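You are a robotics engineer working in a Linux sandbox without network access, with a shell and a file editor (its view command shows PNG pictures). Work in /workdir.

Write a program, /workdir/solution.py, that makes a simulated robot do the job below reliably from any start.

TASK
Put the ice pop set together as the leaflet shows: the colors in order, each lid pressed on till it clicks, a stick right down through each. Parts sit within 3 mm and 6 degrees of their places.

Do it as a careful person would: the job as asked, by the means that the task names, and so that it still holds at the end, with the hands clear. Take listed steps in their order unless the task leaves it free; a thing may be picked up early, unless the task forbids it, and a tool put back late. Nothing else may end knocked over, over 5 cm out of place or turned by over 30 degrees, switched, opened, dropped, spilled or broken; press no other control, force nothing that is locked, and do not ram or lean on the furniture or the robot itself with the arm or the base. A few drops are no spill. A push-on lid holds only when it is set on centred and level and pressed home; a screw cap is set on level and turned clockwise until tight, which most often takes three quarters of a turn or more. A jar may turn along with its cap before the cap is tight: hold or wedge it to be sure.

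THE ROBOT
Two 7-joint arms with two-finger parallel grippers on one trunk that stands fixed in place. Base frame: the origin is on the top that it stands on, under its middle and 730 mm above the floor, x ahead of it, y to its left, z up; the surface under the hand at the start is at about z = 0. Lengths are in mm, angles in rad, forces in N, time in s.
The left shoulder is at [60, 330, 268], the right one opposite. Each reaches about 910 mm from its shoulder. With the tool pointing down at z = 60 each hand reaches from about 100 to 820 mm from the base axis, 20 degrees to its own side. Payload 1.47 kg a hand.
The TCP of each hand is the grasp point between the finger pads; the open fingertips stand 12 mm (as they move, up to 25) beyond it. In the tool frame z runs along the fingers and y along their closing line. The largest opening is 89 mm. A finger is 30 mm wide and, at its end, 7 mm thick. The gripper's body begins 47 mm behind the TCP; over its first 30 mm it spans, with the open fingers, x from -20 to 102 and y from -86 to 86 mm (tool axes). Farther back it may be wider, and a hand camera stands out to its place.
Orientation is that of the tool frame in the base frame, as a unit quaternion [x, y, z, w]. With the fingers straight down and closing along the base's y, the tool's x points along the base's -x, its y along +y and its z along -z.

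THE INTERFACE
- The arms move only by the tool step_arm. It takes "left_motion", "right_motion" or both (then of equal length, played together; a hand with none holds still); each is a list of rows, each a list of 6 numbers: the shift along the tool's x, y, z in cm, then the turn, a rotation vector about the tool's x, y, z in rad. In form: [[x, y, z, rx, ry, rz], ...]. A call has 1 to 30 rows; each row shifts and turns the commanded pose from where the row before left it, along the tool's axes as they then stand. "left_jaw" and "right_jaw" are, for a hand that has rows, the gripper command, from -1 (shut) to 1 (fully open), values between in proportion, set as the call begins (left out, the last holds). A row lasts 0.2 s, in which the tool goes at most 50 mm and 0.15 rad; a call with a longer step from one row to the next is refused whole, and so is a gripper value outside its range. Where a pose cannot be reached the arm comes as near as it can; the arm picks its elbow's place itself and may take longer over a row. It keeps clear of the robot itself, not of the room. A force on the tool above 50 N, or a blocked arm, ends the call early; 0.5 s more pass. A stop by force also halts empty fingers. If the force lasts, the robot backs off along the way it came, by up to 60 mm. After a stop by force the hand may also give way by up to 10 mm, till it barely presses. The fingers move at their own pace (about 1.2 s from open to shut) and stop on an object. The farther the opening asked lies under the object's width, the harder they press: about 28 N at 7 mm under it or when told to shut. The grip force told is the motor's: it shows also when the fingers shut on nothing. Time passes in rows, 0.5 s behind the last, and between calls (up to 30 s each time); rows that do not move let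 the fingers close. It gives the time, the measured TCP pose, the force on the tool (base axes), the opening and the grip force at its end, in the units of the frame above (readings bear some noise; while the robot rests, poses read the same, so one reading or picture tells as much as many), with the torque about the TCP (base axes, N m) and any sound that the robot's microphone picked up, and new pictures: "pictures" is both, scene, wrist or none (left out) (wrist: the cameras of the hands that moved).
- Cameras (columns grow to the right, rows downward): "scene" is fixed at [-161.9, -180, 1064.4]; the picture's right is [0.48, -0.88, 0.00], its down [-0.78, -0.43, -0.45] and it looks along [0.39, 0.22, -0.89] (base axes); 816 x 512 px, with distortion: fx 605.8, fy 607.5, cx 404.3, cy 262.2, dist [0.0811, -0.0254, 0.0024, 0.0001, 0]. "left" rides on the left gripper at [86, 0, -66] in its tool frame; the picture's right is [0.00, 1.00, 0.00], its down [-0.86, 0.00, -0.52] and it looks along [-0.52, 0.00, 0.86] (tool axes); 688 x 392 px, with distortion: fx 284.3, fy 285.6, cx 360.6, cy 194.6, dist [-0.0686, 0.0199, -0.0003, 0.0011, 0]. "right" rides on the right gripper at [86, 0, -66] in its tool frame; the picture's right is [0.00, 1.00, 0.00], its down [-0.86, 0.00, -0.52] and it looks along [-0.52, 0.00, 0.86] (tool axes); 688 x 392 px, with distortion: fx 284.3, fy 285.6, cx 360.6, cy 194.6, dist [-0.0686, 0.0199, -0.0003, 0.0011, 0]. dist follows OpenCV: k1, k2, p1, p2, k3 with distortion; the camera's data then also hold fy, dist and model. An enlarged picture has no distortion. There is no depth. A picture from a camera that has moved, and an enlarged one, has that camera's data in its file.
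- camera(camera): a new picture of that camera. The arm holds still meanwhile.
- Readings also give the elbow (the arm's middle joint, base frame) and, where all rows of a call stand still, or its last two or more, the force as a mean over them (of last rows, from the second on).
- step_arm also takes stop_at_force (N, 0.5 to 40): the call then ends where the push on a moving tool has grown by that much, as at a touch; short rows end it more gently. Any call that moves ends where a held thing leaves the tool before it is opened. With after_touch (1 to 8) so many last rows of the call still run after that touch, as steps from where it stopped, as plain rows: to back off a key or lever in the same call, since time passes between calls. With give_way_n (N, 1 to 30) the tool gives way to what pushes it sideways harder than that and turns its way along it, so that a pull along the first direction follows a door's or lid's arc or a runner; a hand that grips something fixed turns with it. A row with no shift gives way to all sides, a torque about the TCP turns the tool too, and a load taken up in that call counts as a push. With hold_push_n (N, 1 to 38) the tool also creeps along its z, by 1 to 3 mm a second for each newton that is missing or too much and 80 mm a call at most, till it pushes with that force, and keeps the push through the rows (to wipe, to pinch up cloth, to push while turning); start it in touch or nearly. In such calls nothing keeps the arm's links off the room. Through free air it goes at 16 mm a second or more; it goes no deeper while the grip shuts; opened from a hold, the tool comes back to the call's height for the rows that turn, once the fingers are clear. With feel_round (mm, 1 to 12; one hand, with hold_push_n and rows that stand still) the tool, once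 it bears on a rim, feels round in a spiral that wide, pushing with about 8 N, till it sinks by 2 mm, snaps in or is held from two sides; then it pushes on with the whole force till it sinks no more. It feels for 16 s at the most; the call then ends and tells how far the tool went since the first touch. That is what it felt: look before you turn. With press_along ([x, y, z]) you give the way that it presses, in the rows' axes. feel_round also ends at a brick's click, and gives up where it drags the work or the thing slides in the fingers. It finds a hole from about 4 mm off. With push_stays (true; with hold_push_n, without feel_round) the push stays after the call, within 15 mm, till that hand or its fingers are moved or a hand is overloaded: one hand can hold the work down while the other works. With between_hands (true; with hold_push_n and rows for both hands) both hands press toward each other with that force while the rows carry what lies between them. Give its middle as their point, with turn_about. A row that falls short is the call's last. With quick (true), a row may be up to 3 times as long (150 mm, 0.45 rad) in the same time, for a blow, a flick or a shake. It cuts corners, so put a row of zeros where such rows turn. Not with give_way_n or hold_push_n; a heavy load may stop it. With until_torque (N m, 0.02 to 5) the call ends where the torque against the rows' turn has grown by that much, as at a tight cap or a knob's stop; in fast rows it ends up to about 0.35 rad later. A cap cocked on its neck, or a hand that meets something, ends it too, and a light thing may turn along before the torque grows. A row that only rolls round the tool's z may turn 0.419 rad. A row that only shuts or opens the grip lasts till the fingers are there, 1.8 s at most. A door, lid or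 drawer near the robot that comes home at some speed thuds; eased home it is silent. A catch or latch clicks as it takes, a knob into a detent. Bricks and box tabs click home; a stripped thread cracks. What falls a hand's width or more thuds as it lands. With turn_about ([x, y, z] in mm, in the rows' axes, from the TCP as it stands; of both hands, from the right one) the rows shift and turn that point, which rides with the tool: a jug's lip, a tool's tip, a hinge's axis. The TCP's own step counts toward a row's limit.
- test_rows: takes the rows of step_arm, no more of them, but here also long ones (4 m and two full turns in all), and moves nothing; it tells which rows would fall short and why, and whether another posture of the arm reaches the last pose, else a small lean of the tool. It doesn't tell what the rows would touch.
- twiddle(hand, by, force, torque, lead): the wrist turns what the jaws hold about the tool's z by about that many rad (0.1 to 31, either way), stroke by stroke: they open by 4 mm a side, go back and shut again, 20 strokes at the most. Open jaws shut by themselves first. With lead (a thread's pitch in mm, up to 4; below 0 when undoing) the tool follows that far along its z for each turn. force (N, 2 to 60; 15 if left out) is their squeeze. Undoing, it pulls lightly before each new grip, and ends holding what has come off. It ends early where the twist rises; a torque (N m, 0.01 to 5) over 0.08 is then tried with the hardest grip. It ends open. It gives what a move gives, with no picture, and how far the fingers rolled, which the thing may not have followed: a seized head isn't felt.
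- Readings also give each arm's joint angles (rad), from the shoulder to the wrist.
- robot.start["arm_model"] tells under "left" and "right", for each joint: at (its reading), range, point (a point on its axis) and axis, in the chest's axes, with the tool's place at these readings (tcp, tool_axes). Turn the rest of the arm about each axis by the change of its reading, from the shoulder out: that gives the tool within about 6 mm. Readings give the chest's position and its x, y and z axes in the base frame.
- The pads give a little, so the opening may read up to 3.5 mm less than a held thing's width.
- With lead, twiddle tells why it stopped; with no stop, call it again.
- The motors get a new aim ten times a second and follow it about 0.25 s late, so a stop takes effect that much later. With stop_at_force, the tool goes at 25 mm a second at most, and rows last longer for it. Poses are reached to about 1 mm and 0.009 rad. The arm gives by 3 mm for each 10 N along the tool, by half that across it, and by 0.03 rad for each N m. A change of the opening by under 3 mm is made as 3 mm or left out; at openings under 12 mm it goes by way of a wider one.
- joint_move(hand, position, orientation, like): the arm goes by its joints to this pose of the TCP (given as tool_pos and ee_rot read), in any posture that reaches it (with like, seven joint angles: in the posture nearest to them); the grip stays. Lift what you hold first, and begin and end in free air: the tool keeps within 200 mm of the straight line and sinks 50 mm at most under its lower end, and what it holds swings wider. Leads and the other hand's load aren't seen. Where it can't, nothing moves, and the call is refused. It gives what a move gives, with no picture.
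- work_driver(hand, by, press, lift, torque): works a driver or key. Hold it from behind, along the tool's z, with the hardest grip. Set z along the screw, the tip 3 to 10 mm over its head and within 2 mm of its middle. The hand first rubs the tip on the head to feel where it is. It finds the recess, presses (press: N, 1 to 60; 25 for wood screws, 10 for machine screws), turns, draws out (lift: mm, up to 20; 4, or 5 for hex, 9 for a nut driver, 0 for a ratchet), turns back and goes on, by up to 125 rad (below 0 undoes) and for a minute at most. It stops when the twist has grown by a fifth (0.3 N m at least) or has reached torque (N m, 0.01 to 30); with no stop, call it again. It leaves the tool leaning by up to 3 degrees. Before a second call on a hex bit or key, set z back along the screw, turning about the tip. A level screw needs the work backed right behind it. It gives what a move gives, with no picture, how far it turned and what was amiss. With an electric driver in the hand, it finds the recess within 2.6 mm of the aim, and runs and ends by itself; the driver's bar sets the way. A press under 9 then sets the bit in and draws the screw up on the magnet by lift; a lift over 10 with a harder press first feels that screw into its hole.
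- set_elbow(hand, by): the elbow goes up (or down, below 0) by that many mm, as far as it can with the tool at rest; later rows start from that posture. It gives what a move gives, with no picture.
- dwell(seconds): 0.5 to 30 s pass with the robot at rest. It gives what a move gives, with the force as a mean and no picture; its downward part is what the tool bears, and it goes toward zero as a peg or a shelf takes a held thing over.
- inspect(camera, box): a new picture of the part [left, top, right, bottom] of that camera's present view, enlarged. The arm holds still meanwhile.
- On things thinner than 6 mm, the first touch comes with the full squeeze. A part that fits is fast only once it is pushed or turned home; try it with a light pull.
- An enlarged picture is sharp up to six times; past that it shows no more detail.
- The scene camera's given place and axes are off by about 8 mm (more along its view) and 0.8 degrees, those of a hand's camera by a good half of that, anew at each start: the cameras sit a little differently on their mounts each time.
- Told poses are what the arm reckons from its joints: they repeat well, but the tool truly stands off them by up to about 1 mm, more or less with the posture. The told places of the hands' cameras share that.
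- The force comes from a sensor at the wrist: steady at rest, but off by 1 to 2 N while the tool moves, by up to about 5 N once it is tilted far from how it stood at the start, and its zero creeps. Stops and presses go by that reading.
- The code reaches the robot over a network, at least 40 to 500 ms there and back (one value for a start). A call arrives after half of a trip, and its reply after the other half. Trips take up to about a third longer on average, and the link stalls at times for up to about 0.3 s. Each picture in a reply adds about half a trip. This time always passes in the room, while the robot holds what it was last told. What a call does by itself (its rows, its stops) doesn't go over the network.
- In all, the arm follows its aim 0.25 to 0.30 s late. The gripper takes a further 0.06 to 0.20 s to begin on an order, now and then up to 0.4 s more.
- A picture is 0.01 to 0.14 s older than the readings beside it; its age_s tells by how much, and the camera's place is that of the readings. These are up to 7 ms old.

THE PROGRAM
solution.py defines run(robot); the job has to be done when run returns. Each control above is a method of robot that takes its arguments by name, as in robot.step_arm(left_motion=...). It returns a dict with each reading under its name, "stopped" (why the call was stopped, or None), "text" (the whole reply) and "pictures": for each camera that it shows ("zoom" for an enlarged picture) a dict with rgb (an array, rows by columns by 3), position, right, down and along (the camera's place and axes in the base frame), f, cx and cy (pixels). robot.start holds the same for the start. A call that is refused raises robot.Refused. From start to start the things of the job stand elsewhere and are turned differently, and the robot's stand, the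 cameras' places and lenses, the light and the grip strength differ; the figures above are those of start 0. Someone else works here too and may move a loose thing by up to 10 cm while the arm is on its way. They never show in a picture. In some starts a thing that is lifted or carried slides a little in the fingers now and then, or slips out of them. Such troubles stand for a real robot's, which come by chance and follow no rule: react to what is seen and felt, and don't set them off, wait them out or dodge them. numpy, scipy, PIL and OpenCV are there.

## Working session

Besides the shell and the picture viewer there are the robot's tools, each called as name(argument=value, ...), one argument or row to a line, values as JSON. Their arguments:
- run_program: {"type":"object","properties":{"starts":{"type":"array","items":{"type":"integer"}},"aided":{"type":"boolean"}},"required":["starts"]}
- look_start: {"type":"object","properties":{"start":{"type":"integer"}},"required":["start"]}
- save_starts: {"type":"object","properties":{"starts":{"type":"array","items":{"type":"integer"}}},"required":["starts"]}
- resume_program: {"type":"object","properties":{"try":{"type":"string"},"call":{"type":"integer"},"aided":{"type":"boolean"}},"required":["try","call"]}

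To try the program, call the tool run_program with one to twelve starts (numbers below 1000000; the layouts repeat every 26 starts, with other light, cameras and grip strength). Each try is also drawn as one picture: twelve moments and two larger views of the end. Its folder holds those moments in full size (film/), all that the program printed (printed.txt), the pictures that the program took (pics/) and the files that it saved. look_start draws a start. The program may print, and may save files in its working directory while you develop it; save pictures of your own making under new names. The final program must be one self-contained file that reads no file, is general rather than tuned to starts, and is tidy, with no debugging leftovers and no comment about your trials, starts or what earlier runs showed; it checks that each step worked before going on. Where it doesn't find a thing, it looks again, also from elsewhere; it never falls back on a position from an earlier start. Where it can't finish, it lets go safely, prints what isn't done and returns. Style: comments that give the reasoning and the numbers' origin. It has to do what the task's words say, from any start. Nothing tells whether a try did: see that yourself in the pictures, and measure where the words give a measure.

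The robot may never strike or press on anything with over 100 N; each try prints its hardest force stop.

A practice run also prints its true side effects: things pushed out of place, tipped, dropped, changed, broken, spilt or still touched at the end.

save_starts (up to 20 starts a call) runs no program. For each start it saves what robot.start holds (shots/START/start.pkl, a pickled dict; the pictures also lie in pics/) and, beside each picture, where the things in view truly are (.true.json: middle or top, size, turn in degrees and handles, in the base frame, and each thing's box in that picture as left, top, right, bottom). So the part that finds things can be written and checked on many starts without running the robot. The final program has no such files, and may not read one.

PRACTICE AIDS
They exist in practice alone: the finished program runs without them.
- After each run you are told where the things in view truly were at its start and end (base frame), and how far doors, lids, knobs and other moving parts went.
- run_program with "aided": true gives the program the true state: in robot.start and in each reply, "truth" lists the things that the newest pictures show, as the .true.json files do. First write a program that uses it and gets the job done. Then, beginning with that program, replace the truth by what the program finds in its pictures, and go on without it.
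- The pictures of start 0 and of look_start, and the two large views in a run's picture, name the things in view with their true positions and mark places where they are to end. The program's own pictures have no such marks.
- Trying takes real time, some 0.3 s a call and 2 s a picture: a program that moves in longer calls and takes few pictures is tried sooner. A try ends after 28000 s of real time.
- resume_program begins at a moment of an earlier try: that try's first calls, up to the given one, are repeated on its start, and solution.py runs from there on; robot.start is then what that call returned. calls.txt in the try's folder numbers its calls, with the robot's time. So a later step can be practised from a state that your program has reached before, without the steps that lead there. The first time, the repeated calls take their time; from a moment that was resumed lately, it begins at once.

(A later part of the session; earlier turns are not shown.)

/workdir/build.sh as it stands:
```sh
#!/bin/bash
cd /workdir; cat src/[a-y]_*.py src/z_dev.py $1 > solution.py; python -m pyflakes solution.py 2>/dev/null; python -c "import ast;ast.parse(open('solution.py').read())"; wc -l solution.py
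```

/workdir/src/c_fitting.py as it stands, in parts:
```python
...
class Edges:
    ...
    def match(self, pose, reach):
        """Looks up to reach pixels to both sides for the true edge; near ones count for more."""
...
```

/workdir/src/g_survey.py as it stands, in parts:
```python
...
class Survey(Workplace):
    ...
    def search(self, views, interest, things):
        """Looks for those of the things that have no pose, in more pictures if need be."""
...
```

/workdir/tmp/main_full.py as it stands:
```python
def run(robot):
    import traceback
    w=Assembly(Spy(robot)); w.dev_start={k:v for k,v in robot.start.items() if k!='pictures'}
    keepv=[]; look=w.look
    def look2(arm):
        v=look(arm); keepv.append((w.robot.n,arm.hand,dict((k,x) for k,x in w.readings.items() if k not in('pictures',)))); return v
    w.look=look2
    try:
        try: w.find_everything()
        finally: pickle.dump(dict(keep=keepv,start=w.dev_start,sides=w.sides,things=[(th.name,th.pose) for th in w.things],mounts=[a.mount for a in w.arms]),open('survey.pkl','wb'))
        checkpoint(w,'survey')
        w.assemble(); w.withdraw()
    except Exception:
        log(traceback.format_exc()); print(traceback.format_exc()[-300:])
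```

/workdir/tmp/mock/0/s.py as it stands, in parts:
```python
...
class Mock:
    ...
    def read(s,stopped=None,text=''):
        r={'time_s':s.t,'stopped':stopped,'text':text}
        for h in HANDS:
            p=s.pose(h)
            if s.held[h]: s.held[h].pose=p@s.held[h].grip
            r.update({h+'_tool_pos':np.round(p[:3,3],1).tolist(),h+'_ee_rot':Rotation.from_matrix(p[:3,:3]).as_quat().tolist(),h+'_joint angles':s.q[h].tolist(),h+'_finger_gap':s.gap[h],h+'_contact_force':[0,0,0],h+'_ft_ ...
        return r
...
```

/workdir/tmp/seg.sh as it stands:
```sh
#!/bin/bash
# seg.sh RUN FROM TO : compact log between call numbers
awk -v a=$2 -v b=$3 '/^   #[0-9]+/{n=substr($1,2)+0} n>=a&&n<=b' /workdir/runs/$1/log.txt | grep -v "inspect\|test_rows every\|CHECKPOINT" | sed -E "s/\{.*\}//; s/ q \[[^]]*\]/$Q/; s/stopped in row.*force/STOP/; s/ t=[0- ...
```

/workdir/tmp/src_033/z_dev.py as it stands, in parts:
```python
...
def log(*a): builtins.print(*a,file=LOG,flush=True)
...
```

```bash
cd /workdir && ./build.sh tmp/main_full.py && rm -rf tmp/src_035 && cp -r src tmp/src_035 && df -h . | tail -1
```

```text
2362 solution.py
/dev/vda        252G  3.2G   79G   4% /
```

run_program(
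  starts=[17,18,19,20,21,22],
)

```text
start 17: the program ran to its end; ended at 1587 s after 937 calls; force stops 0; side effects: none; picture: runs/035_start17/film.png
truly, at the start (base frame, mm): drip tray middle [303.0, -24.0, 9.0], turned -86.0 degrees; end stand middle [472.0, 229.0, 41.0], turned -130.0 degrees; rack plate middle [464.0, -19.0, 5.0], turned -85.0 degrees; red pop mold middle [344.0, 420.0, 40.0], turned -61.0 degrees; wooden stick middle [492.0, -218.0, 73.0], turned -112.0 degrees; orange pop mold middle [186.0, -18.0, 40.0], turned -51.0 degrees; wooden stick middle [478.0, -251.0, 73.0], turned -112.0 degrees; yellow pop mold middle [269.0, 192.0, 40.0], turned 109.0 degrees; wooden stick middle [465.0, -285.0, 73.0], turned -112.0 degrees; wooden stick middle [451.0, -318.0, 73.0], turned -112.0 degrees; purple pop mold middle [165.0, 179.0, 40.0], turned 78.0 degrees; wooden stick middle [438.0, -351.0, 73.0], turned -112.0 degrees; red mold lid middle [303.0, -309.0, 12.0], turned -86.0 degrees; yellow mold lid middle [200.0, -287.0, 12.0], turned -81.0 degrees; green mold lid middle [180.0, -224.0, 12.0], turned 0.0 degrees; purple mold lid middle [171.0, -358.0, 12.0], turned 84.0 degrees
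truly, at the end (base frame, mm): drip tray middle [303.0, -23.0, 9.0], turned -86.0 degrees; end stand middle [292.0, 114.0, 45.0], turned -86.0 degrees; end stand middle [314.0, -161.0, 45.0], turned 94.0 degrees; rack plate middle [302.0, -24.0, 77.0], turned -86.0 degrees; red pop mold middle [295.0, 75.0, 60.0], turned -163.0 degrees; wooden stick middle [310.0, -123.0, 92.0], turned -70.0 degrees; orange pop mold middle [299.0, 27.0, 60.0], turned -34.0 degrees; wooden stick middle [307.0, -72.0, 91.0], turned -96.0 degrees; yellow pop mold middle [302.0, -24.0, 60.0], turned 129.0 degrees; wooden stick middle [302.0, -25.0, 92.0], turned -115.0 degrees; green pop mold middle [307.0, -73.0, 60.0], turned 80.0 degrees; wooden stick middle [299.0, 26.0, 92.0], turned -117.0 degrees; purple pop mold middle [311.0, -123.0, 60.0], turned -139.0 degrees; wooden stick middle [295.0, 75.0, 92.0], turned -114.0 degrees; red mold lid middle [295.0, 75.0, 103.0], turned -98.0 degrees; orange mold lid middle [299.0, 27.0, 103.0], turned -153.0 degrees

start 18: the program ran to its end; ended at 1330 s after 915 calls; force stops 0; side effects: none; picture: runs/035_start18/film.png
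truly, at the start (base frame, mm): drip tray middle [382.0, -154.0, 9.0], turned -46.0 degrees; end stand middle [45.0, -151.0, 41.0], turned -47.0 degrees; rack plate middle [460.0, -84.0, 5.0], turned -43.0 degrees; red pop mold middle [197.0, 62.0, 40.0], turned -26.0 degrees; wooden stick middle [616.0, -258.0, 73.0], turned -51.0 degrees; orange pop mold middle [198.0, -150.0, 40.0], turned 26.0 degrees; wooden stick middle [639.0, -286.0, 73.0], turned -51.0 degrees; yellow pop mold middle [137.0, 174.0, 40.0], turned -92.0 degrees; wooden stick middle [661.0, -314.0, 73.0], turned -51.0 degrees; green pop mold middle [299.0, 180.0, 40.0], turned 128.0 degrees; wooden stick middle [684.0, -343.0, 73.0], turned -51.0 degrees; purple pop mold middle [113.0, -195.0, 40.0], turned -147.0 degrees; wooden stick middle [706.0, -371.0, 73.0], turned -51.0 degrees; red mold lid middle [561.0, -343.0, 12.0], turned -75.0 degrees; orange mold lid middle [547.0, -561.0, 12.0], turned -16.0 degrees; yellow mold lid middle [414.0, -505.0, 12.0], turned -175.0 degrees
truly, at the end (base frame, mm): drip tray middle [382.0, -154.0, 9.0], turned -46.0 degrees; end stand middle [477.0, -254.0, 45.0], turned -46.0 degrees; end stand middle [286.0, -54.0, 45.0], turned 134.0 degrees; rack plate middle [381.0, -155.0, 77.0], turned -46.0 degrees; red pop mold middle [313.0, -82.0, 60.0], turned -117.0 degrees; wooden stick middle [449.0, -227.0, 92.0], turned -31.0 degrees; orange pop mold middle [348.0, -119.0, 60.0], turned 62.0 degrees; wooden stick middle [415.0, -190.0, 92.0], turned -13.0 degrees; yellow pop mold middle [381.0, -156.0, 60.0], turned -78.0 degrees; wooden stick middle [381.0, -155.0, 92.0], turned -24.0 degrees; green pop mold middle [415.0, -191.0, 60.0],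 turned 85.0 degrees; wooden stick middle [347.0, -119.0, 92.0], turned -12.0 degrees; purple pop mold middle [449.0, -227.0, 60.0], turned 96.0 degrees; wooden stick middle [312.0, -82.0, 92.0], turned -14.0 degrees; red mold lid middle [313.0, -82.0, 103.0], turned -70.0 degrees; orange mold lid middle [348.0, -119.0, 103.0], turned 67.0 degrees

start 19: the program ran to its end; ended at 1991 s after 1176 calls; force stops 0; side effects: none; picture: runs/035_start19/film.png
truly, at the start (base frame, mm): drip tray middle [313.0, -119.0, 9.0], turned -92.0 degrees; end stand middle [449.0, 87.0, 41.0], turned 45.0 degrees; end stand middle [502.0, -147.0, 41.0], turned -7.0 degrees; rack plate middle [434.0, -123.0, 5.0], turned -87.0 degrees; red pop mold middle [224.0, 125.0, 40.0], turned 109.0 degrees; wooden stick middle [509.0, -329.0, 73.0], turned -88.0 degrees; orange pop mold middle [432.0, 248.0, 40.0], turned 96.0 degrees; wooden stick middle [510.0, -365.0, 73.0], turned -88.0 degrees; yellow pop mold middle [301.0, 348.0, 40.0], turned -179.0 degrees; wooden stick middle [512.0, -401.0, 73.0], turned -88.0 degrees; green pop mold middle [148.0, -102.0, 40.0], turned -12.0 degrees; wooden stick middle [513.0, -437.0, 73.0], turned -88.0 degrees; purple pop mold middle [150.0, 211.0, 40.0], turned 168.0 degrees; wooden stick middle [514.0, -473.0, 73.0], turned -88.0 degrees; red mold lid middle [410.0, -404.0, 12.0], turned -67.0 degrees; orange mold lid middle [208.0, -561.0, 12.0], turned -130.0 degrees
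truly, at the end (base frame, mm): drip tray middle [320.0, -148.0, 9.0], turned -95.0 degrees; end stand middle [331.0, -11.0, 45.0], turned -95.0 degrees; end stand middle [307.0, -286.0, 45.0], turned 85.0 degrees; rack plate middle [319.0, -149.0, 77.0], turned -95.0 degrees; red pop mold middle [326.0, -51.0, 60.0], turned 70.0 degrees; wooden stick middle [509.0, -329.0, 73.0], turned -88.0 degrees; orange pop mold middle [322.0, -100.0, 60.0], turned 10.0 degrees; wooden stick middle [510.0, -365.0, 73.0], turned -88.0 degrees; yellow pop mold middle [145.0, -39.0, 18.0], turned -158.0 degrees; wooden stick middle [512.0, -401.0, 73.0], turned -88.0 degrees; green pop mold middle [314.0, -199.0, 60.0], turned -22.0 degrees; wooden stick middle [513.0, -437.0, 73.0], turned -88.0 degrees; purple pop mold middle [309.0, -248.0, 60.0], turned -79.0 degrees; wooden stick middle [514.0, -473.0, 73.0], turned -88.0 degrees; red mold lid middle [326.0, -51.0, 103.0], turned 59.0 degrees; orange mold lid middle [336.0, -111.0, 104.0], turned -47.0 degrees
Traceback (most recent call last):
  File "solution.py", line 2360, in run
    w.assemble(); w.withdraw()
    ~~~~~~~~~~^^
  File "solution.py", line 2209, in assemble
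    raise Trouble(f"the {part.name} would not go into its place")
<run_path>.Trouble: the yellow lid would not go into its place

start 20: the program ran to its end; ended at 1348 s after 859 calls; force stops 0; side effects: none; picture: runs/035_start20/film.png
truly, at the start (base frame, mm): drip tray middle [284.0, -53.0, 9.0], turned -101.0 degrees; end stand middle [177.0, -92.0, 41.0], turned -2.0 degrees; end stand middle [135.0, 466.0, 41.0], turned -152.0 degrees; rack plate middle [412.0, -54.0, 5.0], turned 90.0 degrees; red pop mold middle [454.0, 213.0, 40.0], turned -8.0 degrees; wooden stick middle [436.0, -259.0, 73.0], turned -89.0 degrees; orange pop mold middle [92.0, 213.0, 40.0], turned -55.0 degrees; wooden stick middle [436.0, -295.0, 73.0], turned -89.0 degrees; wooden stick middle [436.0, -331.0, 73.0], turned -89.0 degrees; green pop mold middle [97.0, 122.0, 40.0], turned 55.0 degrees; wooden stick middle [437.0, -367.0, 73.0], turned -89.0 degrees; purple pop mold middle [590.0, 250.0, 40.0], turned 142.0 degrees; wooden stick middle [437.0, -403.0, 73.0], turned -89.0 degrees; red mold lid middle [244.0, -277.0, 12.0], turned -122.0 degrees; orange mold lid middle [114.0, -470.0, 12.0], turned -116.0 degrees; yellow mold lid middle [309.0, -358.0, 12.0], turned -109.0 degrees
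truly, at the end (base frame, mm): drip tray middle [284.0, -54.0, 9.0], turned -101.0 degrees; end stand middle [256.0, -189.0, 45.0], turned 79.0 degrees; end stand middle [311.0, 82.0, 45.0], turned 79.0 degrees; rack plate middle [284.0, -54.0, 77.0], turned 78.0 degrees; red pop mold middle [303.0, 45.0, 60.0], turned -95.0 degrees; wooden stick middle [262.0, -152.0, 92.0], turned -57.0 degrees; orange pop mold middle [293.0, -4.0, 60.0], turned -94.0 degrees; wooden stick middle [274.0, -104.0, 92.0], turned -87.0 degrees; yellow pop mold middle [283.0, -53.0, 60.0], turned -45.0 degrees; wooden stick middle [283.0, -54.0, 92.0], turned -86.0 degrees; green pop mold middle [274.0, -104.0, 60.0], turned 88.0 degrees; wooden stick middle [293.0, -4.0, 92.0], turned -87.0 degrees; purple pop mold middle [263.0, -152.0, 60.0], turned 54.0 degrees; wooden stick middle [303.0, 44.0, 92.0], turned -86.0 degrees; red mold lid middle [303.0, 45.0, 103.0], turned -125.0 degrees; orange mold lid middle [293.0, -4.0, 103.0], turned 39.0 degrees

start 21: the program ran to its end; ended at 1601 s after 853 calls; force stops 0; side effects: none; picture: runs/035_start21/film.png
truly, at the start (base frame, mm): drip tray middle [288.0, -162.0, 9.0], turned -95.0 degrees; end stand middle [90.0, 224.0, 41.0], turned 99.0 degrees; end stand middle [347.0, 244.0, 41.0], turned 96.0 degrees; rack plate middle [420.0, -74.0, 5.0], turned -82.0 degrees; red pop mold middle [56.0, -117.0, 40.0], turned -117.0 degrees; wooden stick middle [403.0, -375.0, 73.0], turned -78.0 degrees; orange pop mold middle [261.0, 152.0, 40.0], turned -129.0 degrees; wooden stick middle [410.0, -410.0, 73.0], turned -78.0 degrees; wooden stick middle [418.0, -445.0, 73.0], turned -78.0 degrees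; green pop mold middle [360.0, 181.0, 40.0], turned 64.0 degrees; wooden stick middle [425.0, -480.0, 73.0], turned -78.0 degrees; purple pop mold middle [494.0, 138.0, 40.0], turned -49.0 degrees; wooden stick middle [433.0, -515.0, 73.0], turned -78.0 degrees; red mold lid middle [309.0, -451.0, 12.0], turned -89.0 degrees; orange mold lid middle [181.0, -663.0, 12.0], turned 163.0 degrees; yellow mold lid middle [223.0, -482.0, 12.0], turned -107.0 degrees
truly, at the end (base frame, mm): drip tray middle [287.0, -161.0, 9.0], turned -95.0 degrees; end stand middle [276.0, -299.0, 45.0], turned -95.0 degrees; end stand middle [299.0, -24.0, 45.0], turned 85.0 degrees; rack plate middle [288.0, -161.0, 77.0], turned -95.0 degrees; red pop mold middle [295.0, -62.0, 60.0], turned -92.0 degrees; wooden stick middle [279.0, -261.0, 92.0], turned -49.0 degrees; orange pop mold middle [292.0, -111.0, 60.0], turned -110.0 degrees; wooden stick middle [283.0, -211.0, 92.0], turned -79.0 degrees; yellow pop mold middle [287.0, -161.0, 60.0], turned 25.0 degrees; wooden stick middle [287.0, -162.0, 92.0], turned -95.0 degrees; green pop mold middle [283.0, -211.0, 60.0], turned -4.0 degrees; wooden stick middle [292.0, -112.0, 92.0], turned -154.0 degrees; purple pop mold middle [279.0, -261.0, 60.0], turned -100.0 degrees; wooden stick middle [295.0, -62.0, 92.0], turned -51.0 degrees; red mold lid middle [295.0, -62.0, 103.0], turned 42.0 degrees; orange mold lid middle [292.0, -111.0, 103.0], turned -85.0 degrees

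start 22: the program ran to its end; ended at 234 s after 114 calls; force stops 0; side effects: none; picture: runs/035_start22/film.png
truly, at the start (base frame, mm): drip tray middle [191.0, 148.0, 9.0], turned 98.0 degrees; end stand middle [255.0, 446.0, 41.0], turned -171.0 degrees; end stand middle [173.0, 387.0, 41.0], turned -83.0 degrees; rack plate middle [403.0, 172.0, 5.0], turned -89.0 degrees; red pop mold middle [263.0, 531.0, 40.0], turned 92.0 degrees; wooden stick middle [444.0, -45.0, 73.0], turned -90.0 degrees; orange pop mold middle [388.0, 624.0, 40.0], turned 104.0 degrees; wooden stick middle [444.0, -81.0, 73.0], turned -90.0 degrees; yellow pop mold middle [70.0, 535.0, 40.0], turned 81.0 degrees; wooden stick middle [444.0, -117.0, 73.0], turned -90.0 degrees; green pop mold middle [439.0, 471.0, 40.0], turned -59.0 degrees; wooden stick middle [444.0, -153.0, 73.0], turned -90.0 degrees; purple pop mold middle [325.0, 311.0, 40.0], turned 144.0 degrees; wooden stick middle [443.0, -189.0, 73.0], turned -90.0 degrees; red mold lid middle [286.0, -89.0, 12.0], turned -123.0 degrees; yellow mold lid middle [272.0, -201.0, 12.0], turned -161.0 degrees
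truly, at the end (base frame, mm): drip tray middle [192.0, 148.0, 9.0], turned 98.0 degrees; end stand middle [255.0, 446.0, 41.0], turned -171.0 degrees; end stand middle [211.0, 12.0, 45.0], turned -82.0 degrees; rack plate middle [403.0, 172.0, 5.0], turned -89.0 degrees; red pop mold middle [50.0, 149.0, 40.0], turned -103.0 degrees; wooden stick middle [444.0, -45.0, 73.0], turned -90.0 degrees; orange pop mold middle [388.0, 624.0, 40.0], turned 104.0 degrees; wooden stick middle [444.0, -81.0, 73.0], turned -90.0 degrees; yellow pop mold middle [70.0, 535.0, 40.0], turned 81.0 degrees; wooden stick middle [444.0, -117.0, 73.0], turned -90.0 degrees; green pop mold middle [439.0, 471.0, 40.0], turned -59.0 degrees; wooden stick middle [444.0, -153.0, 73.0], turned -90.0 degrees; purple pop mold middle [325.0, 311.0, 40.0], turned 144.0 degrees; wooden stick middle [443.0, -189.0, 73.0], turned -90.0 degrees; red mold lid middle [286.0, -89.0, 12.0], turned -123.0 degrees; orange mold lid middle [176.0, -243.0, 12.0], turned 60.0 degrees
n next_move
    return self.make_room([part for part, _ in to_do])
           ~~~~~~~~~~~~~~^^^^^^^^^^^^^^^^^^^^^^^^^^^^^
  File "solution.py", line 1803, in make_room
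    raise Blocked(f"no hand can take the {parts[0].name} to its place")
<run_path>.Blocked: no hand can take the stand to its place
```

```bash
cd /workdir; python tmp/sm.py 035
```

```text
035_start17:  cal:plate 4 1.00 cal:plate 4 1.00 survey#79 a<30! a< [#134 stand misfit] [#135 stand DROP] a< rP> rM< oM< yM> gM>15 pM>-15 rL< oL>-30~ oL< yL<-30~ yL< [#543 yellow lid misfit] gL<-30~! gL< pL>-30~ pL< i> i> i> i> i>
  SEEN right [0.92, 0.52] [1.48, -1.05] [1.75, 0.8] [1.95, -1.85] [0.84, -1.55] [4.0, 3.53, 3.84, 4.0, 4.0]
  NUDGE orange lid right [0.92, 1.57, 0.0] left [-0.43, -0.2, 0.0] force [0.4, 0.8, -0.1]
  NUDGE yellow lid right [-0.95, 1.67, -0.0] left [0.02, 0.3, 0.3] force [0.5, 0.6, -0.2]
  NUDGE green lid right [1.68, 2.1, 0.0] left [0.19, 0.17, -0.2] force [0.4, 0.9, 0.2]
  NUDGE purple lid right [1.47, 0.97, 0.0] left [0.17, -0.17, -0.1] force [0.5, 0.5, 0.1]
  SEEN right [0.84, 0.53] [-0.32, 0.61] [0.4, 0.08] [0.28, 1.14] [0.02, 0.67] [4.0, 3.8, 3.86, 3.82, 4.0]
  low: id stand 0.42/0.61; #100 stand 0.52; id stand 0.48/0.70; #588 green lid 0.54; #588 green lid 0.54; #588 green lid 0.49
   t 1554.1 cpu 102
035_start18:  cal:plate 4 0.99 cal:plate 4 0.98 survey#62 a>-30~ a< a>-15 rP< rM> oM< yM>-15 gM> pM>-30 rL> [#363 red lid misfit] oL> yL> [#458 yellow lid misfit] gL> [#509 green lid misfit] pL> i> i> i> i> i>
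  SEEN right [1.99, 2.83] [1.67, 2.24] [2.32, 2.73] [2.59, 2.3] [2.98, 2.21] [4.0, 3.76, 4.0, 4.0, 3.64]
  NUDGE red lid right [-3.41, -0.57, -0.0] left [-0.24, -0.29, -0.2] force [-0.4, -0.7, 1.1]
  NUDGE orange lid right [-2.77, -0.39, -0.0] left [-0.04, 0.44, -0.1] force [-0.4, -0.9, 1.4]
  NUDGE yellow lid right [-3.57, -0.26, -0.0] left [0.47, -0.22, -0.0] force [0.0, -1.0, 1.7]
  NUDGE green lid right [-3.46, 0.23, -0.0] left [-0.28, 0.2, 0.1] force [0.1, 0.3, 1.3]
  NUDGE purple lid right [-3.66, 0.57, -0.0] left [-0.27, -0.54, -0.6] force [2.9, 1.4, 4.3]
  SEEN right [-1.36, -0.5] [-1.44, -0.71] [-1.3, -1.37] [-0.14, -1.92] [-0.7, -1.5] [3.84, 4.0, 4.0, 3.68, 3.72]
  NUDGE yellow lid right [1.89, 0.04, 0.0] left [-0.08, 0.16, 0.2] force [-0.7, -0.2, 1.7]
  NUDGE green lid right [1.46, 1.25, 0.0] left [0.37, 0.75, 0.1] force [-0.8, -0.8, 1.6]
  SEEN right [-1.5, -0.81] [-1.64, -0.72] [1.03, -0.86] [0.34, -0.62] [-0.33, -1.08] [3.77, 4.0, 4.0, 3.93, 3.64]
  NUDGE red lid right [1.63, -0.5, 0.0] left [-0.17, -0.18, -0.1] force [-1.0, -0.6, 1.8]
  NUDGE orange lid right [1.66, -0.66, 0.0] left [-0.66, 0.73, 0.2] force [-0.8, -0.9, 1.9]
  SEEN right [-0.22, 0.39] [0.81, 0.13] [1.02, -0.83] [0.32, -0.6] [-0.34, -1.08] [4.0, 3.91, 4.0, 3.73, 3.86]
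  low: id stand 0.34/0.46; id stand 0.39/0.61
   t 1300.2 cpu 84
035_start19:  cal:plate 4 0.96 cal:plate 4 0.92 survey#63 a> a< rP> rM> oM< yM<-15 gM< pM<-30 rL> oL> yL>-30~ yL> [#460 yellow lid did not click] [#470 yellow mold missing] [#524 not found: tray] yL< [#599 yellow mold missing] [#654 not found: tray] yL>~ [#723 yellow lid misfit] [#734 yellow lid does not lie in hand as it should] yL<20~ [#795 yellow lid missing] yL<20~ [#847 yellow lid missing] yL<~ [#896 yellow lid missing] yL<~ [#943 yellow lid missing] yL<20~ [#994 yellow lid missing] yL<~ [#1043 yellow lid missing] yL<~ [#1090 yellow lid missing] yL<20~ [#1144 yellow lid missing]
  END #1176 <run_path>.Trouble: the yellow lid would not go into its place
  low: #711 yellow lid 0.51; #717 yellow lid 0.41; #717 yellow lid 0.54; #717 yellow lid 0.50; #727 yellow lid 0.30; #727 yellow lid 0.36; #731 yellow lid 0.30; #734 yellow lid 0.26; #788 yellow lid 0.29; #792 yellow lid 0.30; #795 yellow lid 0.35; #837 yellow lid 0.32; #840 yellow lid 0.36; #843 yellow lid 0.42
   t 1990.3 cpu 191
035_start20:  cal:plate 4 1.00 cal:plate 4 1.00 survey#75 a<-30 a< rP> [#167 rack plate misfit] rM< oM<-30 yM>-15? [#251 right hand cannot get down to yellow mold] yM>-15? [#259 right hand cannot get down to yellow mold] yM<-30 gM> pM< rL< oL>-30~ oL> [#443 orange lid misfit] yL> [#500 yellow lid misfit] gL>-30~ gL< pL> i> i> i> i> i>
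  SEEN right [2.11, 1.43] [-0.65, 0.03] [1.25, 1.48] [0.88, 0.43] [0.74, 0.55] [4.0, 4.0, 3.93, 4.0, 4.0]
  NUDGE red lid right [-0.97, 2.36, -0.0] left [0.11, -0.12, -0.1] force [0.3, -0.6, 0.0]
  NUDGE yellow lid right [-1.2, 1.52, -0.0] left [0.16, -0.29, 0.1] force [0.5, -0.3, -0.1]
  SEEN right [-0.07, 0.56] [-0.53, 0.46] [-0.12, 0.31] [0.92, 1.23] [0.73, 1.69] [4.0, 4.0, 3.79, 4.0, 4.0]
  NUDGE purple lid right [-1.51, 1.06, -0.0] left [0.2, 0.2, -0.1] force [0.7, -0.5, -0.1]
  SEEN right [-0.01, 0.45] [-0.51, 0.19] [-0.08, -0.18] [0.98, 0.64] [0.02, -1.13] [4.0, 4.0, 3.76, 4.0, 3.97]
  low: id stand 0.49/0.41; id stand 0.39/0.44; #572 green lid 0.49; #572 green lid 0.54
   t 1315.2 cpu 86
035_start21:  cal:plate 4 1.00 cal:plate 4 1.00 survey#66 a> a<-30 rP< [#141 rack plate missing] rP< rM< oM> yM>-15 gM< pM< rL> [#385 red lid misfit] oL> yL>-15~ yL> [#502 yellow lid misfit] gL>-30~ gL< pL> i> i> i> i> i>
  SEEN right [-1.01, 0.89] [-1.05, -0.31] [-1.67, 0.95] [-0.37, -0.45] [-0.02, -0.7] [4.0, 4.0, 3.84, 4.0, 3.98]
  NUDGE yellow lid right [-1.08, -1.58, -0.0] left [-0.01, -0.18, -0.2] force [1.0, 0.1, 3.2]
  SEEN right [-0.96, 1.58] [-1.06, 0.9] [-0.62, -0.3] [-0.33, 0.19] [-0.02, 0.26] [4.0, 4.0, 4.0, 4.0, 3.98]
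  NUDGE red lid right [-1.65, -0.83, -0.0] left [0.18, 0.23, -0.0] force [1.5, -0.5, 3.3]
  SEEN right [-0.22, -0.62] [-0.93, 1.06] [-0.53, -0.11] [-0.21, 0.32] [0.12, 0.55] [4.0, 4.0, 4.0, 4.0, 3.92]
  low: id rack plate 0.39/0.32; id stand 0.42/0.64; id rack plate 0.49/0.97; id stand 0.46/0.83; id rack plate 0.38/1.00; #543 green lid 0.46
   t 1568.3 cpu 88
035_start22:  cal:plate 4 0.93 cal:plate 4 0.97 survey#63 a<-30 rM<-15~
  END #114 <run_path>.Blocked: no hand can take the stand to its place
  low: id yellow mold 0.49/0.44; id stand 0.47/0.58; id stand 0.49/0.39; id yellow mold 0.49/0.44; id stand 0.46/0.53
   t 234.2 cpu 85
```

```bash
cd /workdir && W=170 tmp/seg.sh 035_start19 395 475
```

```text
#395 step_ r [166.4 -464.9 41.8] F [-0.3 -0.7 1.2] gap 14.8
#396 step_ r [166.4 -465.7 142.4] F [-0.4 -0.7 1.1] gap 14.8
vantage [70 70 50] 0.84 40.00
#397 joint r [260 -416.6 165.4] F [-0.3 -0.6 1] gap 14.8
#398 joint r [325.3 -293.6 191.3] F [0 0.1 0.2] gap 14.8
measure yellow lid share 0.63 pose [324.8 -295.5 149.6 105.1 0.7 0.1] change [-0.1 0.3 0 0 -0.5 -0.1] <58>
measure yellow lid share 0.77 pose [324.8 -295.5 150.5 105.1 3 2.3] change [0.3 0.3 -1.3 0 -3.6 -0.1] <59>
measure yellow lid share 0.77 pose [325 -295.3 150.7 105.2 3.1 2.5] change [0.5 0.3 -1.6 0 -3.8 -0.1] <60>
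#401 joint r [350.6 -389 141.3] F [0.1 0 -0.1] gap 14.8
#403 step_ r [350.2 -387.7 48.9] F [0 0 0.2] gap 14.8
#404 step_ r [350.8 -389.3 47.5] F [0 0.1 0.2] gap 14.8
#405 step_ r [351 -388.8 42.1] F [0.3 0.1 0.4] gap 14.8  STOP on the tool changed by as much as
#406 step_ r [351.2 -388.8 41.3] F [0 0.1 0.6] gap 14.8  STOP on the tool changed by as much as
touch yellow lid off [0.7 -0.15 -0.46]
#407 step_ r [351.2 -388.8 41.3] F [-0.1 0.1 0.6] gap 26
#408 step_ r [350.7 -387.6 139] F [0.1 0.2 0.2] gap 26
measure yellow lid share 0.93 pose [351.6 -389.4 0.1 104.9 0 0] change [0.3 -0.9 0.1 0 0 0] <61>
placed yellow lid off seat [1.6 0.6 0 104.9 0 0] in tray [266 49.7 0 -162.6 0 0]
PLAN yellow lid right tilt 0 width 16 cost 3.91  [351.6 -389.4 37.5 29.9 0 180] [313.7 -122.3 128.5 87.1 0 -180]
#410 step_ r [350.8 -387.6 138.9] F [0 0.1 0.1] gap 31.9
vantage [0 0 0] 0.85 25.43
#411 joint r [350.3 -388 199] F [0.4 -0.1 0] gap 31.9
#412 joint r [351.6 -389.8 135] F [-0.6 -0.1 0.2] gap 31.9
measure yellow lid share 0.98 pose [351.3 -388.8 0.1 104.9 0 0] change [0.7 0.1 0.1 0 0 0] <62>
#415 joint r [351 -388.8 135] F [-0.3 -0.3 0.1] gap 31.9
#417 step_ r [351.5 -389.1 55.1] F [-0.3 0 0] gap 31.9
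measure yellow lid share 0.94 pose [351.2 -388.7 0.1 104.9 0 0] change [0.1 0.1 0.1 0 0 0] <63>
#419 step_ r [351.3 -389 37.2] F [-0.5 -0.2 0.1] gap 31.9
#420 step_ r [351.2 -389 37.3] F [-0.7 -0.2 0.2] gap 16
#421 step_ r [351.3 -388.5 137.7] F [-0.3 -0.3 -0.3] gap 16
vantage [-50 0 0] 0.78 19.04
#422 joint r [311.4 -171.8 232.8] F [-0.3 -0.4 -0.1] gap 16
#423 joint r [311.9 -171.9 173.1] F [0.1 -0.2 0.1] gap 16
measure yellow mold share 0.94 pose [313.3 -123.5 20.1 -77.9 0 0] change [1.1 -0.6 0.1 0 0 0] <64>
vantage [-100 -70 50] 0.81 40.00
#426 joint r [378.5 -225.7 223] F [-0.7 0.1 -0.3] gap 16
measure yellow lid share 0.93 pose [378.6 -226.3 185.6 162.4 -0.2 0] change [-0.5 0.1 -0.1 0 0.1 0] <65>
#429 joint r [313.2 -123.7 171.6] F [-0.3 -0.4 0.1] gap 16
#431 step_ r [313.1 -122.4 144.1] F [-0.3 -0.2 -0.1] gap 16
#432 step_ r [312.7 -123.3 143] F [-0.5 -0.1 -0.1] gap 16
#433 step_ r [313.3 -123.4 134.7] F [-0.3 -0.2 0] gap 16  STOP on the tool changed by as much as
#434 step_ r [313.8 -123.1 129.9] F [-0.5 -0.6 0.7] gap 16  STOP on the tool changed by as much as
#435 step_ r [313.8 -122.8 128.9] F [-0.4 -0.3 -0.3] gap 16  STOP on the tool changed by as much as  ['heard: snap']
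touch yellow lid off [0.64 0.31 0.74]
#436 step_ r [314.2 -122.5 128.7] F [0.1 0.1 1.1] gap 16
#437 step_ r [314 -122.8 128.6] F [-0.4 -0.2 4] gap 16
#438 step_ r [313.7 -122.3 128.6] F [0.1 -1.2 5.9] gap 16
#439 step_ r [314.1 -122.5 128.4] F [-1.1 0.1 9.4] gap 16
#440 step_ r [314.6 -122.5 128.3] F [-1.9 -0.7 11.7] gap 16
#441 step_ r [314.5 -122.3 128.3] F [-1 -2 15.2] gap 16
#442 step_ r [314.4 -122.3 128.3] F [-0.3 -1.2 16.5] gap 16
#443 step_ r [314.3 -122.3 128.3] F [-0.5 -0.6 20] gap 16
#444 step_ r [314.2 -122.5 128.2] F [-0.4 -0.2 21.3] gap 16
#445 step_ r [314.4 -122.8 128.2] F [-0.3 1.2 22.6] gap 16
#446 step_ r [314.3 -122.4 128.1] F [0.1 -1.2 26.6] gap 16
#447 step_ r [314.4 -122.4 128.1] F [-1 0.3 28.2] gap 16
#448 step_ r [314.2 -122.2 128.1] F [0.2 -1 31.7] gap 16
#449 step_ r [314.4 -122.2 128] F [-1.9 -0.3 33.9] gap 16
#450 step_ r [314.4 -122.1 128] F [-0.9 -1.3 37.4] gap 16
#451 step_ r [313.6 -122.4 128.1] F [2.3 1.5 32] gap 16
#452 step_ r [313.6 -123.2 128.2] F [1.9 3.5 27.8] gap 16
#453 step_ r [313.2 -123 128.2] F [2.6 1.6 24.8] gap 16
#454 step_ r [313.3 -123.3 128.2] F [1.5 2.7 21.4] gap 16
#455 step_ r [313.2 -123.1 128.3] F [0.6 0.8 18.6] gap 16
#456 step_ r [313.2 -123 128.1] F [0.8 0.4 15.2] gap 16
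#457 step_ r [313.1 -123.4 128.1] F [-0.4 1.8 12.2] gap 16
#458 step_ r [313.1 -123.5 128.1] F [0 1.4 8.6] gap 16
#459 step_ r [312.8 -123.5 128.3] F [-0.8 0.1 6] gap 16
#460 step_ r [312.9 -123.4 128.3] F [-0.6 -0.4 2.7] gap 16
TROUBLE in place the yellow lid did not click
#461 step_ r [312.7 -123.5 171.7] F [-0.2 -0.1 -0.6] gap 15.7
vantage [-50 0 0] 0.78 19.18
#462 joint r [311.8 -170.9 173.4] F [-0.1 3.6 0.3] gap 15.7
measure yellow mold share 0.21 pose [308.1 -118.1 20 -77.9 0 0] change [-6.4 -3.9 0 0 0 0] <66>
vantage [0 0 50] 0.78 40.00
#465 joint r [313.8 -123.4 221.8] F [-0.6 -3 -0.3] gap 15.7
measure yellow mold share 0.14 pose [314.3 -138.9 20 -77.9 0 0] change [15.3 -2.3 0 0 0 0] <67>
vantage [0 70 0] 0.75 34.18
#468 joint r [243.8 -119 173.1] F [-0.3 -0.2 -0.5] gap 15.7
measure yellow mold share 0.15 pose [301.9 -138.6 20 -77.9 0 0] change [12.3 -14.4 0 0 0 0] <68>
TROUBLE in place the yellow mold is not where it was
#471 step_ r [244.1 -118.9 172.2] F [-0.3 -0.3 -0.5] gap 15.7
#472 joint r [387.8 -411.7 313.1] F [-0.4 -0.1 -0.5] gap 15.7
#473 joint r [139.9 -670.5 447.2] F [-0.5 -0.2 -0.3] gap 15.7
#474 joint r [-185.2 -536.1 559.7] F [-0.5 -0.3 -0.4] gap 15.7
#475 joint l [202.8 563 502.8] F [-0.4 0 -0.4] gap 47.3
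```

View /workdir/runs/035_start19/film.png

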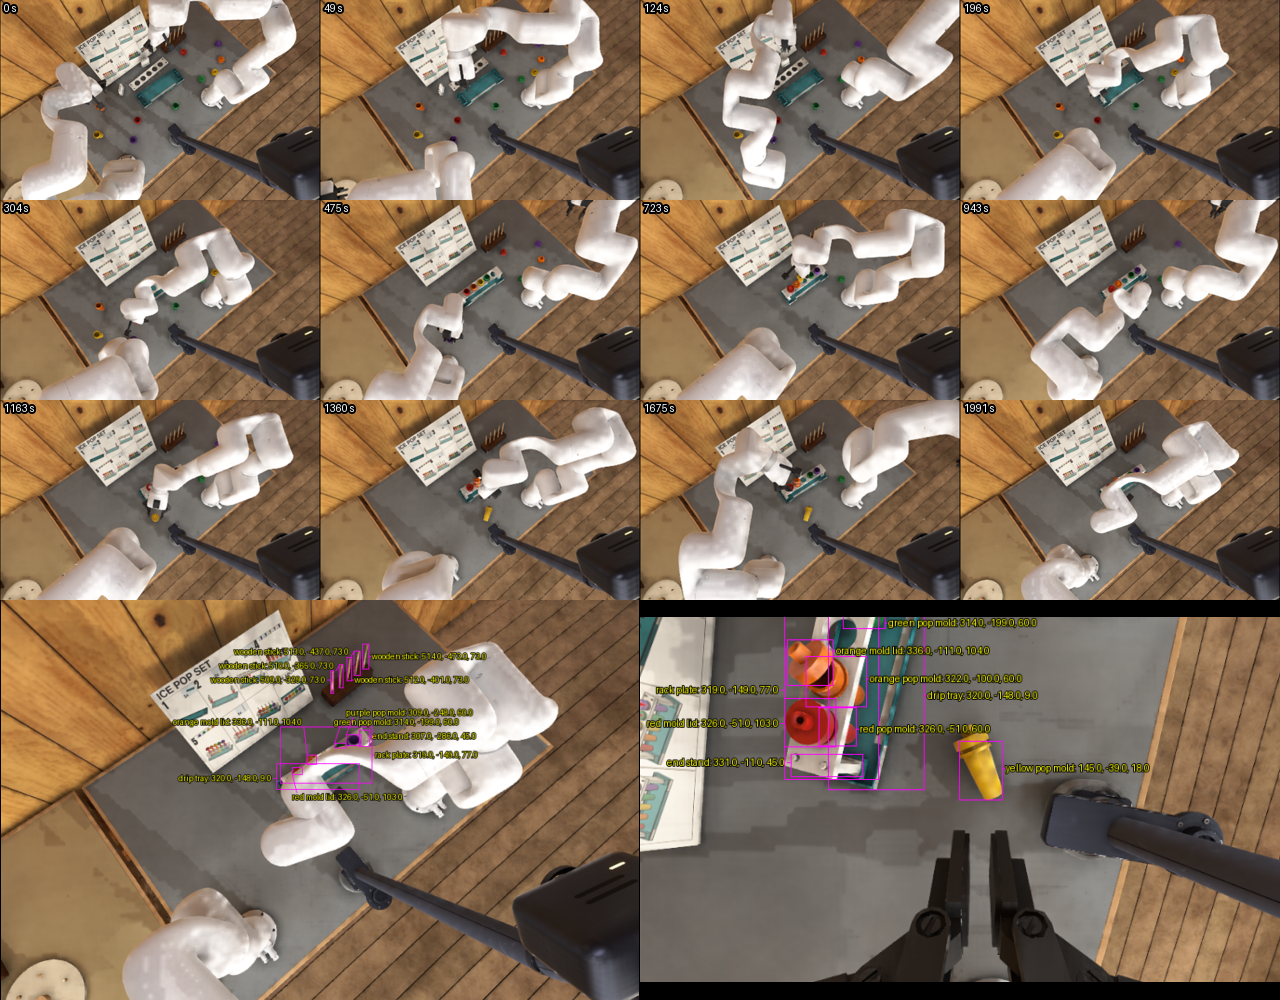

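```bash
cd /workdir && grep -l "did not click" runs/*/log.txt; cat > tmp/lids.py <<'EOT'
import sys,glob,re,numpy as np
for pre in sys.argv[1:]:
  tot=bad=0
  for d in sorted(glob.glob('/workdir/runs/%s*'%pre)):
    L=open(d+'/log.txt').read().split('\n'); first=False; out=[]
    for i,l in enumerate(L):
        if l.startswith('PLAN'): first='lid' in l and 'relay' not in l; hand=l.split()[3]; rec=[]; pl=i
        elif first and l.startswith('vantage'): rec.append(re.search(r'\[.*\]',l).group(0).replace('.0','').replace(',',''))
        elif first and l.startswith('measure'):
            m=re.match(r'measure (.*) share (\S+) pose (\[.*\]) change (\[.*\])',l); c=eval(m.group(4)); rec.append('%s %s (%.1f %.1f %.1f p%.1f)'%(m.group(1)[-4:],m.group(2),c[0],c[1],c[2],c[4]))
        elif first and l.startswith('touch'):
            off=eval(l.split('off ')[1]); tot+=1; bad+=off[2]>4; first=False
            if off[2]>4 and len(sys.argv)==2: print(d[-7:],l.split()[1],hand,' '.join(rec[3:]),off)
  print(pre,bad,'of',tot)
EOT
python tmp/lids.py 029 030 033 034 035; python tmp/lids.py 035; python tmp/lids.py 033
```

```text
runs/035_start19/log.txt
029 1 of 10
030 2 of 15
033 2 of 25
034 2 of 5
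035 8 of 23
start17 yellow left [0 0 50] mold 0.93 (0.6 1.1 -0.0 p0.0) [-50 70 50]  lid 0.95 (-0.6 -0.2 -0.2 p-0.1) [0.09, -0.73, 6.74]
start18 red right [-50 0 0] mold 0.97 (-0.4 1.8 0.5 p0.0) [-50 0 0]  lid 0.95 (0.2 0.6 -0.1 p-0.1) [0.75, 0.67, 6.42]
start18 yellow right [0 0 50] mold 0.95 (-0.6 -1.1 0.2 p0.0) [-50 70 50]  lid 0.94 (-0.5 0.3 -0.4 p0.2) [0.97, 0.36, 7.23]
start18 green right [0 0 50] mold 0.94 (1.6 0.7 -0.0 p-0.0) [-100 70 50]  lid 0.75 (-0.3 0.4 -0.3 p0.0)  lid 0.72 (0.4 0.4 -0.7 p-2.0)  lid 0.77 (0.7 0.4 -1.4 p-0.8) [0.77, 0.78, 7.69]
start20 orange right [-50 0 0] mold 0.96 (1.4 -0.8 -0.5 p0.0) [-100 0 110]  lid 0.91 (-0.1 0.7 0.0 p0.1) [0.19, 0.4, 5.96]
start20 yellow right [-50 0 0] mold 0.97 (0.9 0.5 -0.3 p-0.0) [-50 -70 50]  lid 0.88 (-0.2 0.7 -0.0 p0.0) [0.46, 0.05, 6.32]
start21 red right [-50 0 0] mold 1.00 (-0.5 -1.4 0.2 p0.0) [35 70 0]  lid 0.92 (-0.6 0.1 -0.2 p-0.1) [0.81, 0.79, 6.13]
start21 yellow right [-50 0 0] mold 0.99 (-0.2 0.1 0.2 p0.0) [-50 70 50]  lid 0.93 (-0.4 -0.3 -0.3 p-0.2) [0.47, -0.23, 6.86]
035 8 of 23
start11 yellow left  lid 0.94 (0.3 0.4 -0.2 p-0.1) [-50 0 0] mold 0.94 (0.7 1.9 0.3 p-0.0)  lid 0.93 (-0.0 -0.4 -0.2 p-0.1) [-0.05, -1.01, 7.34]
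start11 green left  lid 0.77 (-0.4 0.1 -0.3 p0.1)  lid 0.82 (0.3 0.1 -1.2 p0.2)  lid 0.82 (0.4 0.1 -1.3 p0.0) [-50 0 0] mold 0.93 (0.9 1.5 0.0 p0.0)  lid 0.68 (0.1 0.1 -0.1 p0.1)  lid 0.64 (0.1 0.4 1.9 p-0.5)  lid 0.63 (-0.2 0.4 2.3 p-0.6) [0.6, -0.88, 6.38]
033 2 of 25
```

```bash
cd /workdir && W=170 tmp/seg.sh 035_start22 55 120 | grep -v "step_\|joint"
```

```text
calibrate left rack plate 4 0.97 [403.7 171.7 0.2 91.2 0 0] [1.4 -4.1 2.4 0.2 -0.2 0]
identify leaflet 0.76 0.53 [528.1 260.4 0.1 6.9 30 0]
identify tray 0.83 0.53 [190.6 147.5 0 97.9 0 0]
identify stick block 0.69 0.57 [444.3 -119 0 89.8 0 0]
identify rack plate 0.75 0.75 [401.8 172 0 91.3 0 0]
identify red mold 0.61 0.44 [262.6 532.2 0 0 0 0]
identify orange mold 0.74 0.66 [389.6 624.7 0 0 0 0]
identify yellow mold 0.49 0.44 [67.8 536.2 0 0 0 0]
identify green mold 0.82 0.62 [439.4 470.9 0 0 0 0]
identify purple mold 0.80 0.64 [324.2 310.9 0 0 0 0]
identify red lid 0.83 0.65 [286.6 -90.2 0 0 0 0]
identify orange lid 0.86 0.79 [175.3 -244.9 0 0 0 0]
identify yellow lid 0.87 0.75 [272.1 -202.2 0 0 0 0]
identify green lid 0.85 0.69 [137.1 -82.1 0 0 0 0]
identify purple lid 0.86 0.74 [336.3 -340.3 0 0 0 0]
identify stand 0.46 0.53 [172.7 386.9 0 97.1 0 0]
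identify stand 0.52 0.45 [255.3 447.2 0 8 0 0]
PLAN stand left tilt -30 width 12 cost 31.93  [175.3 387.3 71.1 7.1 30 -180] [212.2 11.2 75.1 7.9 30 -180]
vantage [0 0 0] 0.85 27.15
measure stand share 0.83 pose [172.7 386 0.3 96.6 0 0] change [-0.9 0.1 0.3 -0.5 0 0] <1>
measure stand share 0.85 pose [172.7 386.2 0.4 96.8 0 0] change [0.2 -0.1 0.4 0.2 0 0] <2>
vantage [35 -70 0] 0.74 15.40
measure tray share 0.89 pose [193.3 147.8 0 97.5 0 0] change [-0.2 -1.8 0 -0.4 0 0] <3>
vantage [110 -70 0] 0.48 15.40
measure stand share 0.92 pose [327.5 -44.7 100.8 97.2 0.3 -1.1] change [-0.5 0.4 -0.4 0.9 0.8 0.2] <4>
touch stand off [-0.19 -0.16 0.95]
measure stand share 0.93 pose [210.3 10.3 4.2 97.9 0 0] change [-0.5 1.1 0.2 0.4 0 0] <5>
placed stand off seat [-0.5 1.1 0 0.4 0 0] in tray [-138.5 1.1 4 0.4 0 0]
PLAN red mold left tilt -15 width 37 cost 14.96 relay [263.8 527.9 94.7 105 15 180] [50 154.5 94.7 -90 15 -180]
vantage [0 0 0] 0.85 33.72
measure red mold share 0.91 pose [264.9 530.1 0.3 0 0 0] change [2.3 -2.1 0.3 0 0 0] <6>
measure red mold share 0.91 pose [264.8 530 0.3 0 0 0] change [-0.1 -0.1 0.3 0 0 0] <7>
vantage [-50 -70 50] 0.45 40.00
measure red mold share 1.00 pose [-20.1 198.1 149.7 165.5 -0.6 0.4] change [0.8 -0.1 -0.5 0 0 -0.2] <8>
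touch red mold off [-0.1 -0.5 0.38]
measure red mold share 0.99 pose [50.6 149.4 0.3 165.4 0 0] change [-0.6 -0.3 0.3 0 0 0] <9>
placed red mold off seat [0.6 -0.6 0 165.4 0 0] in tray [20.2 141.3 0 67.9 0 0]
Traceback (most recent call last):
File "solution.py" line 2360 in run
w.assemble(); w.withdraw()
~~~~~~~~~~^^
File "solution.py" line 2206 in assemble
part plan = self.next_move(to_do)
~~~~~~~~~~~~~~^^^^^^^
File "solution.py" line 2173 in next_move
return self.make_room([part for part _ in to_do])
~~~~~~~~~~~~~~^^^^^^^^^^^^^^^^^^^^^^^^^^^^^
File "solution.py" line 1803 in make_room
raise Blocked(f"no hand can take the  to its place")
<run_path>.Blocked: no hand can take the stand to its place
```

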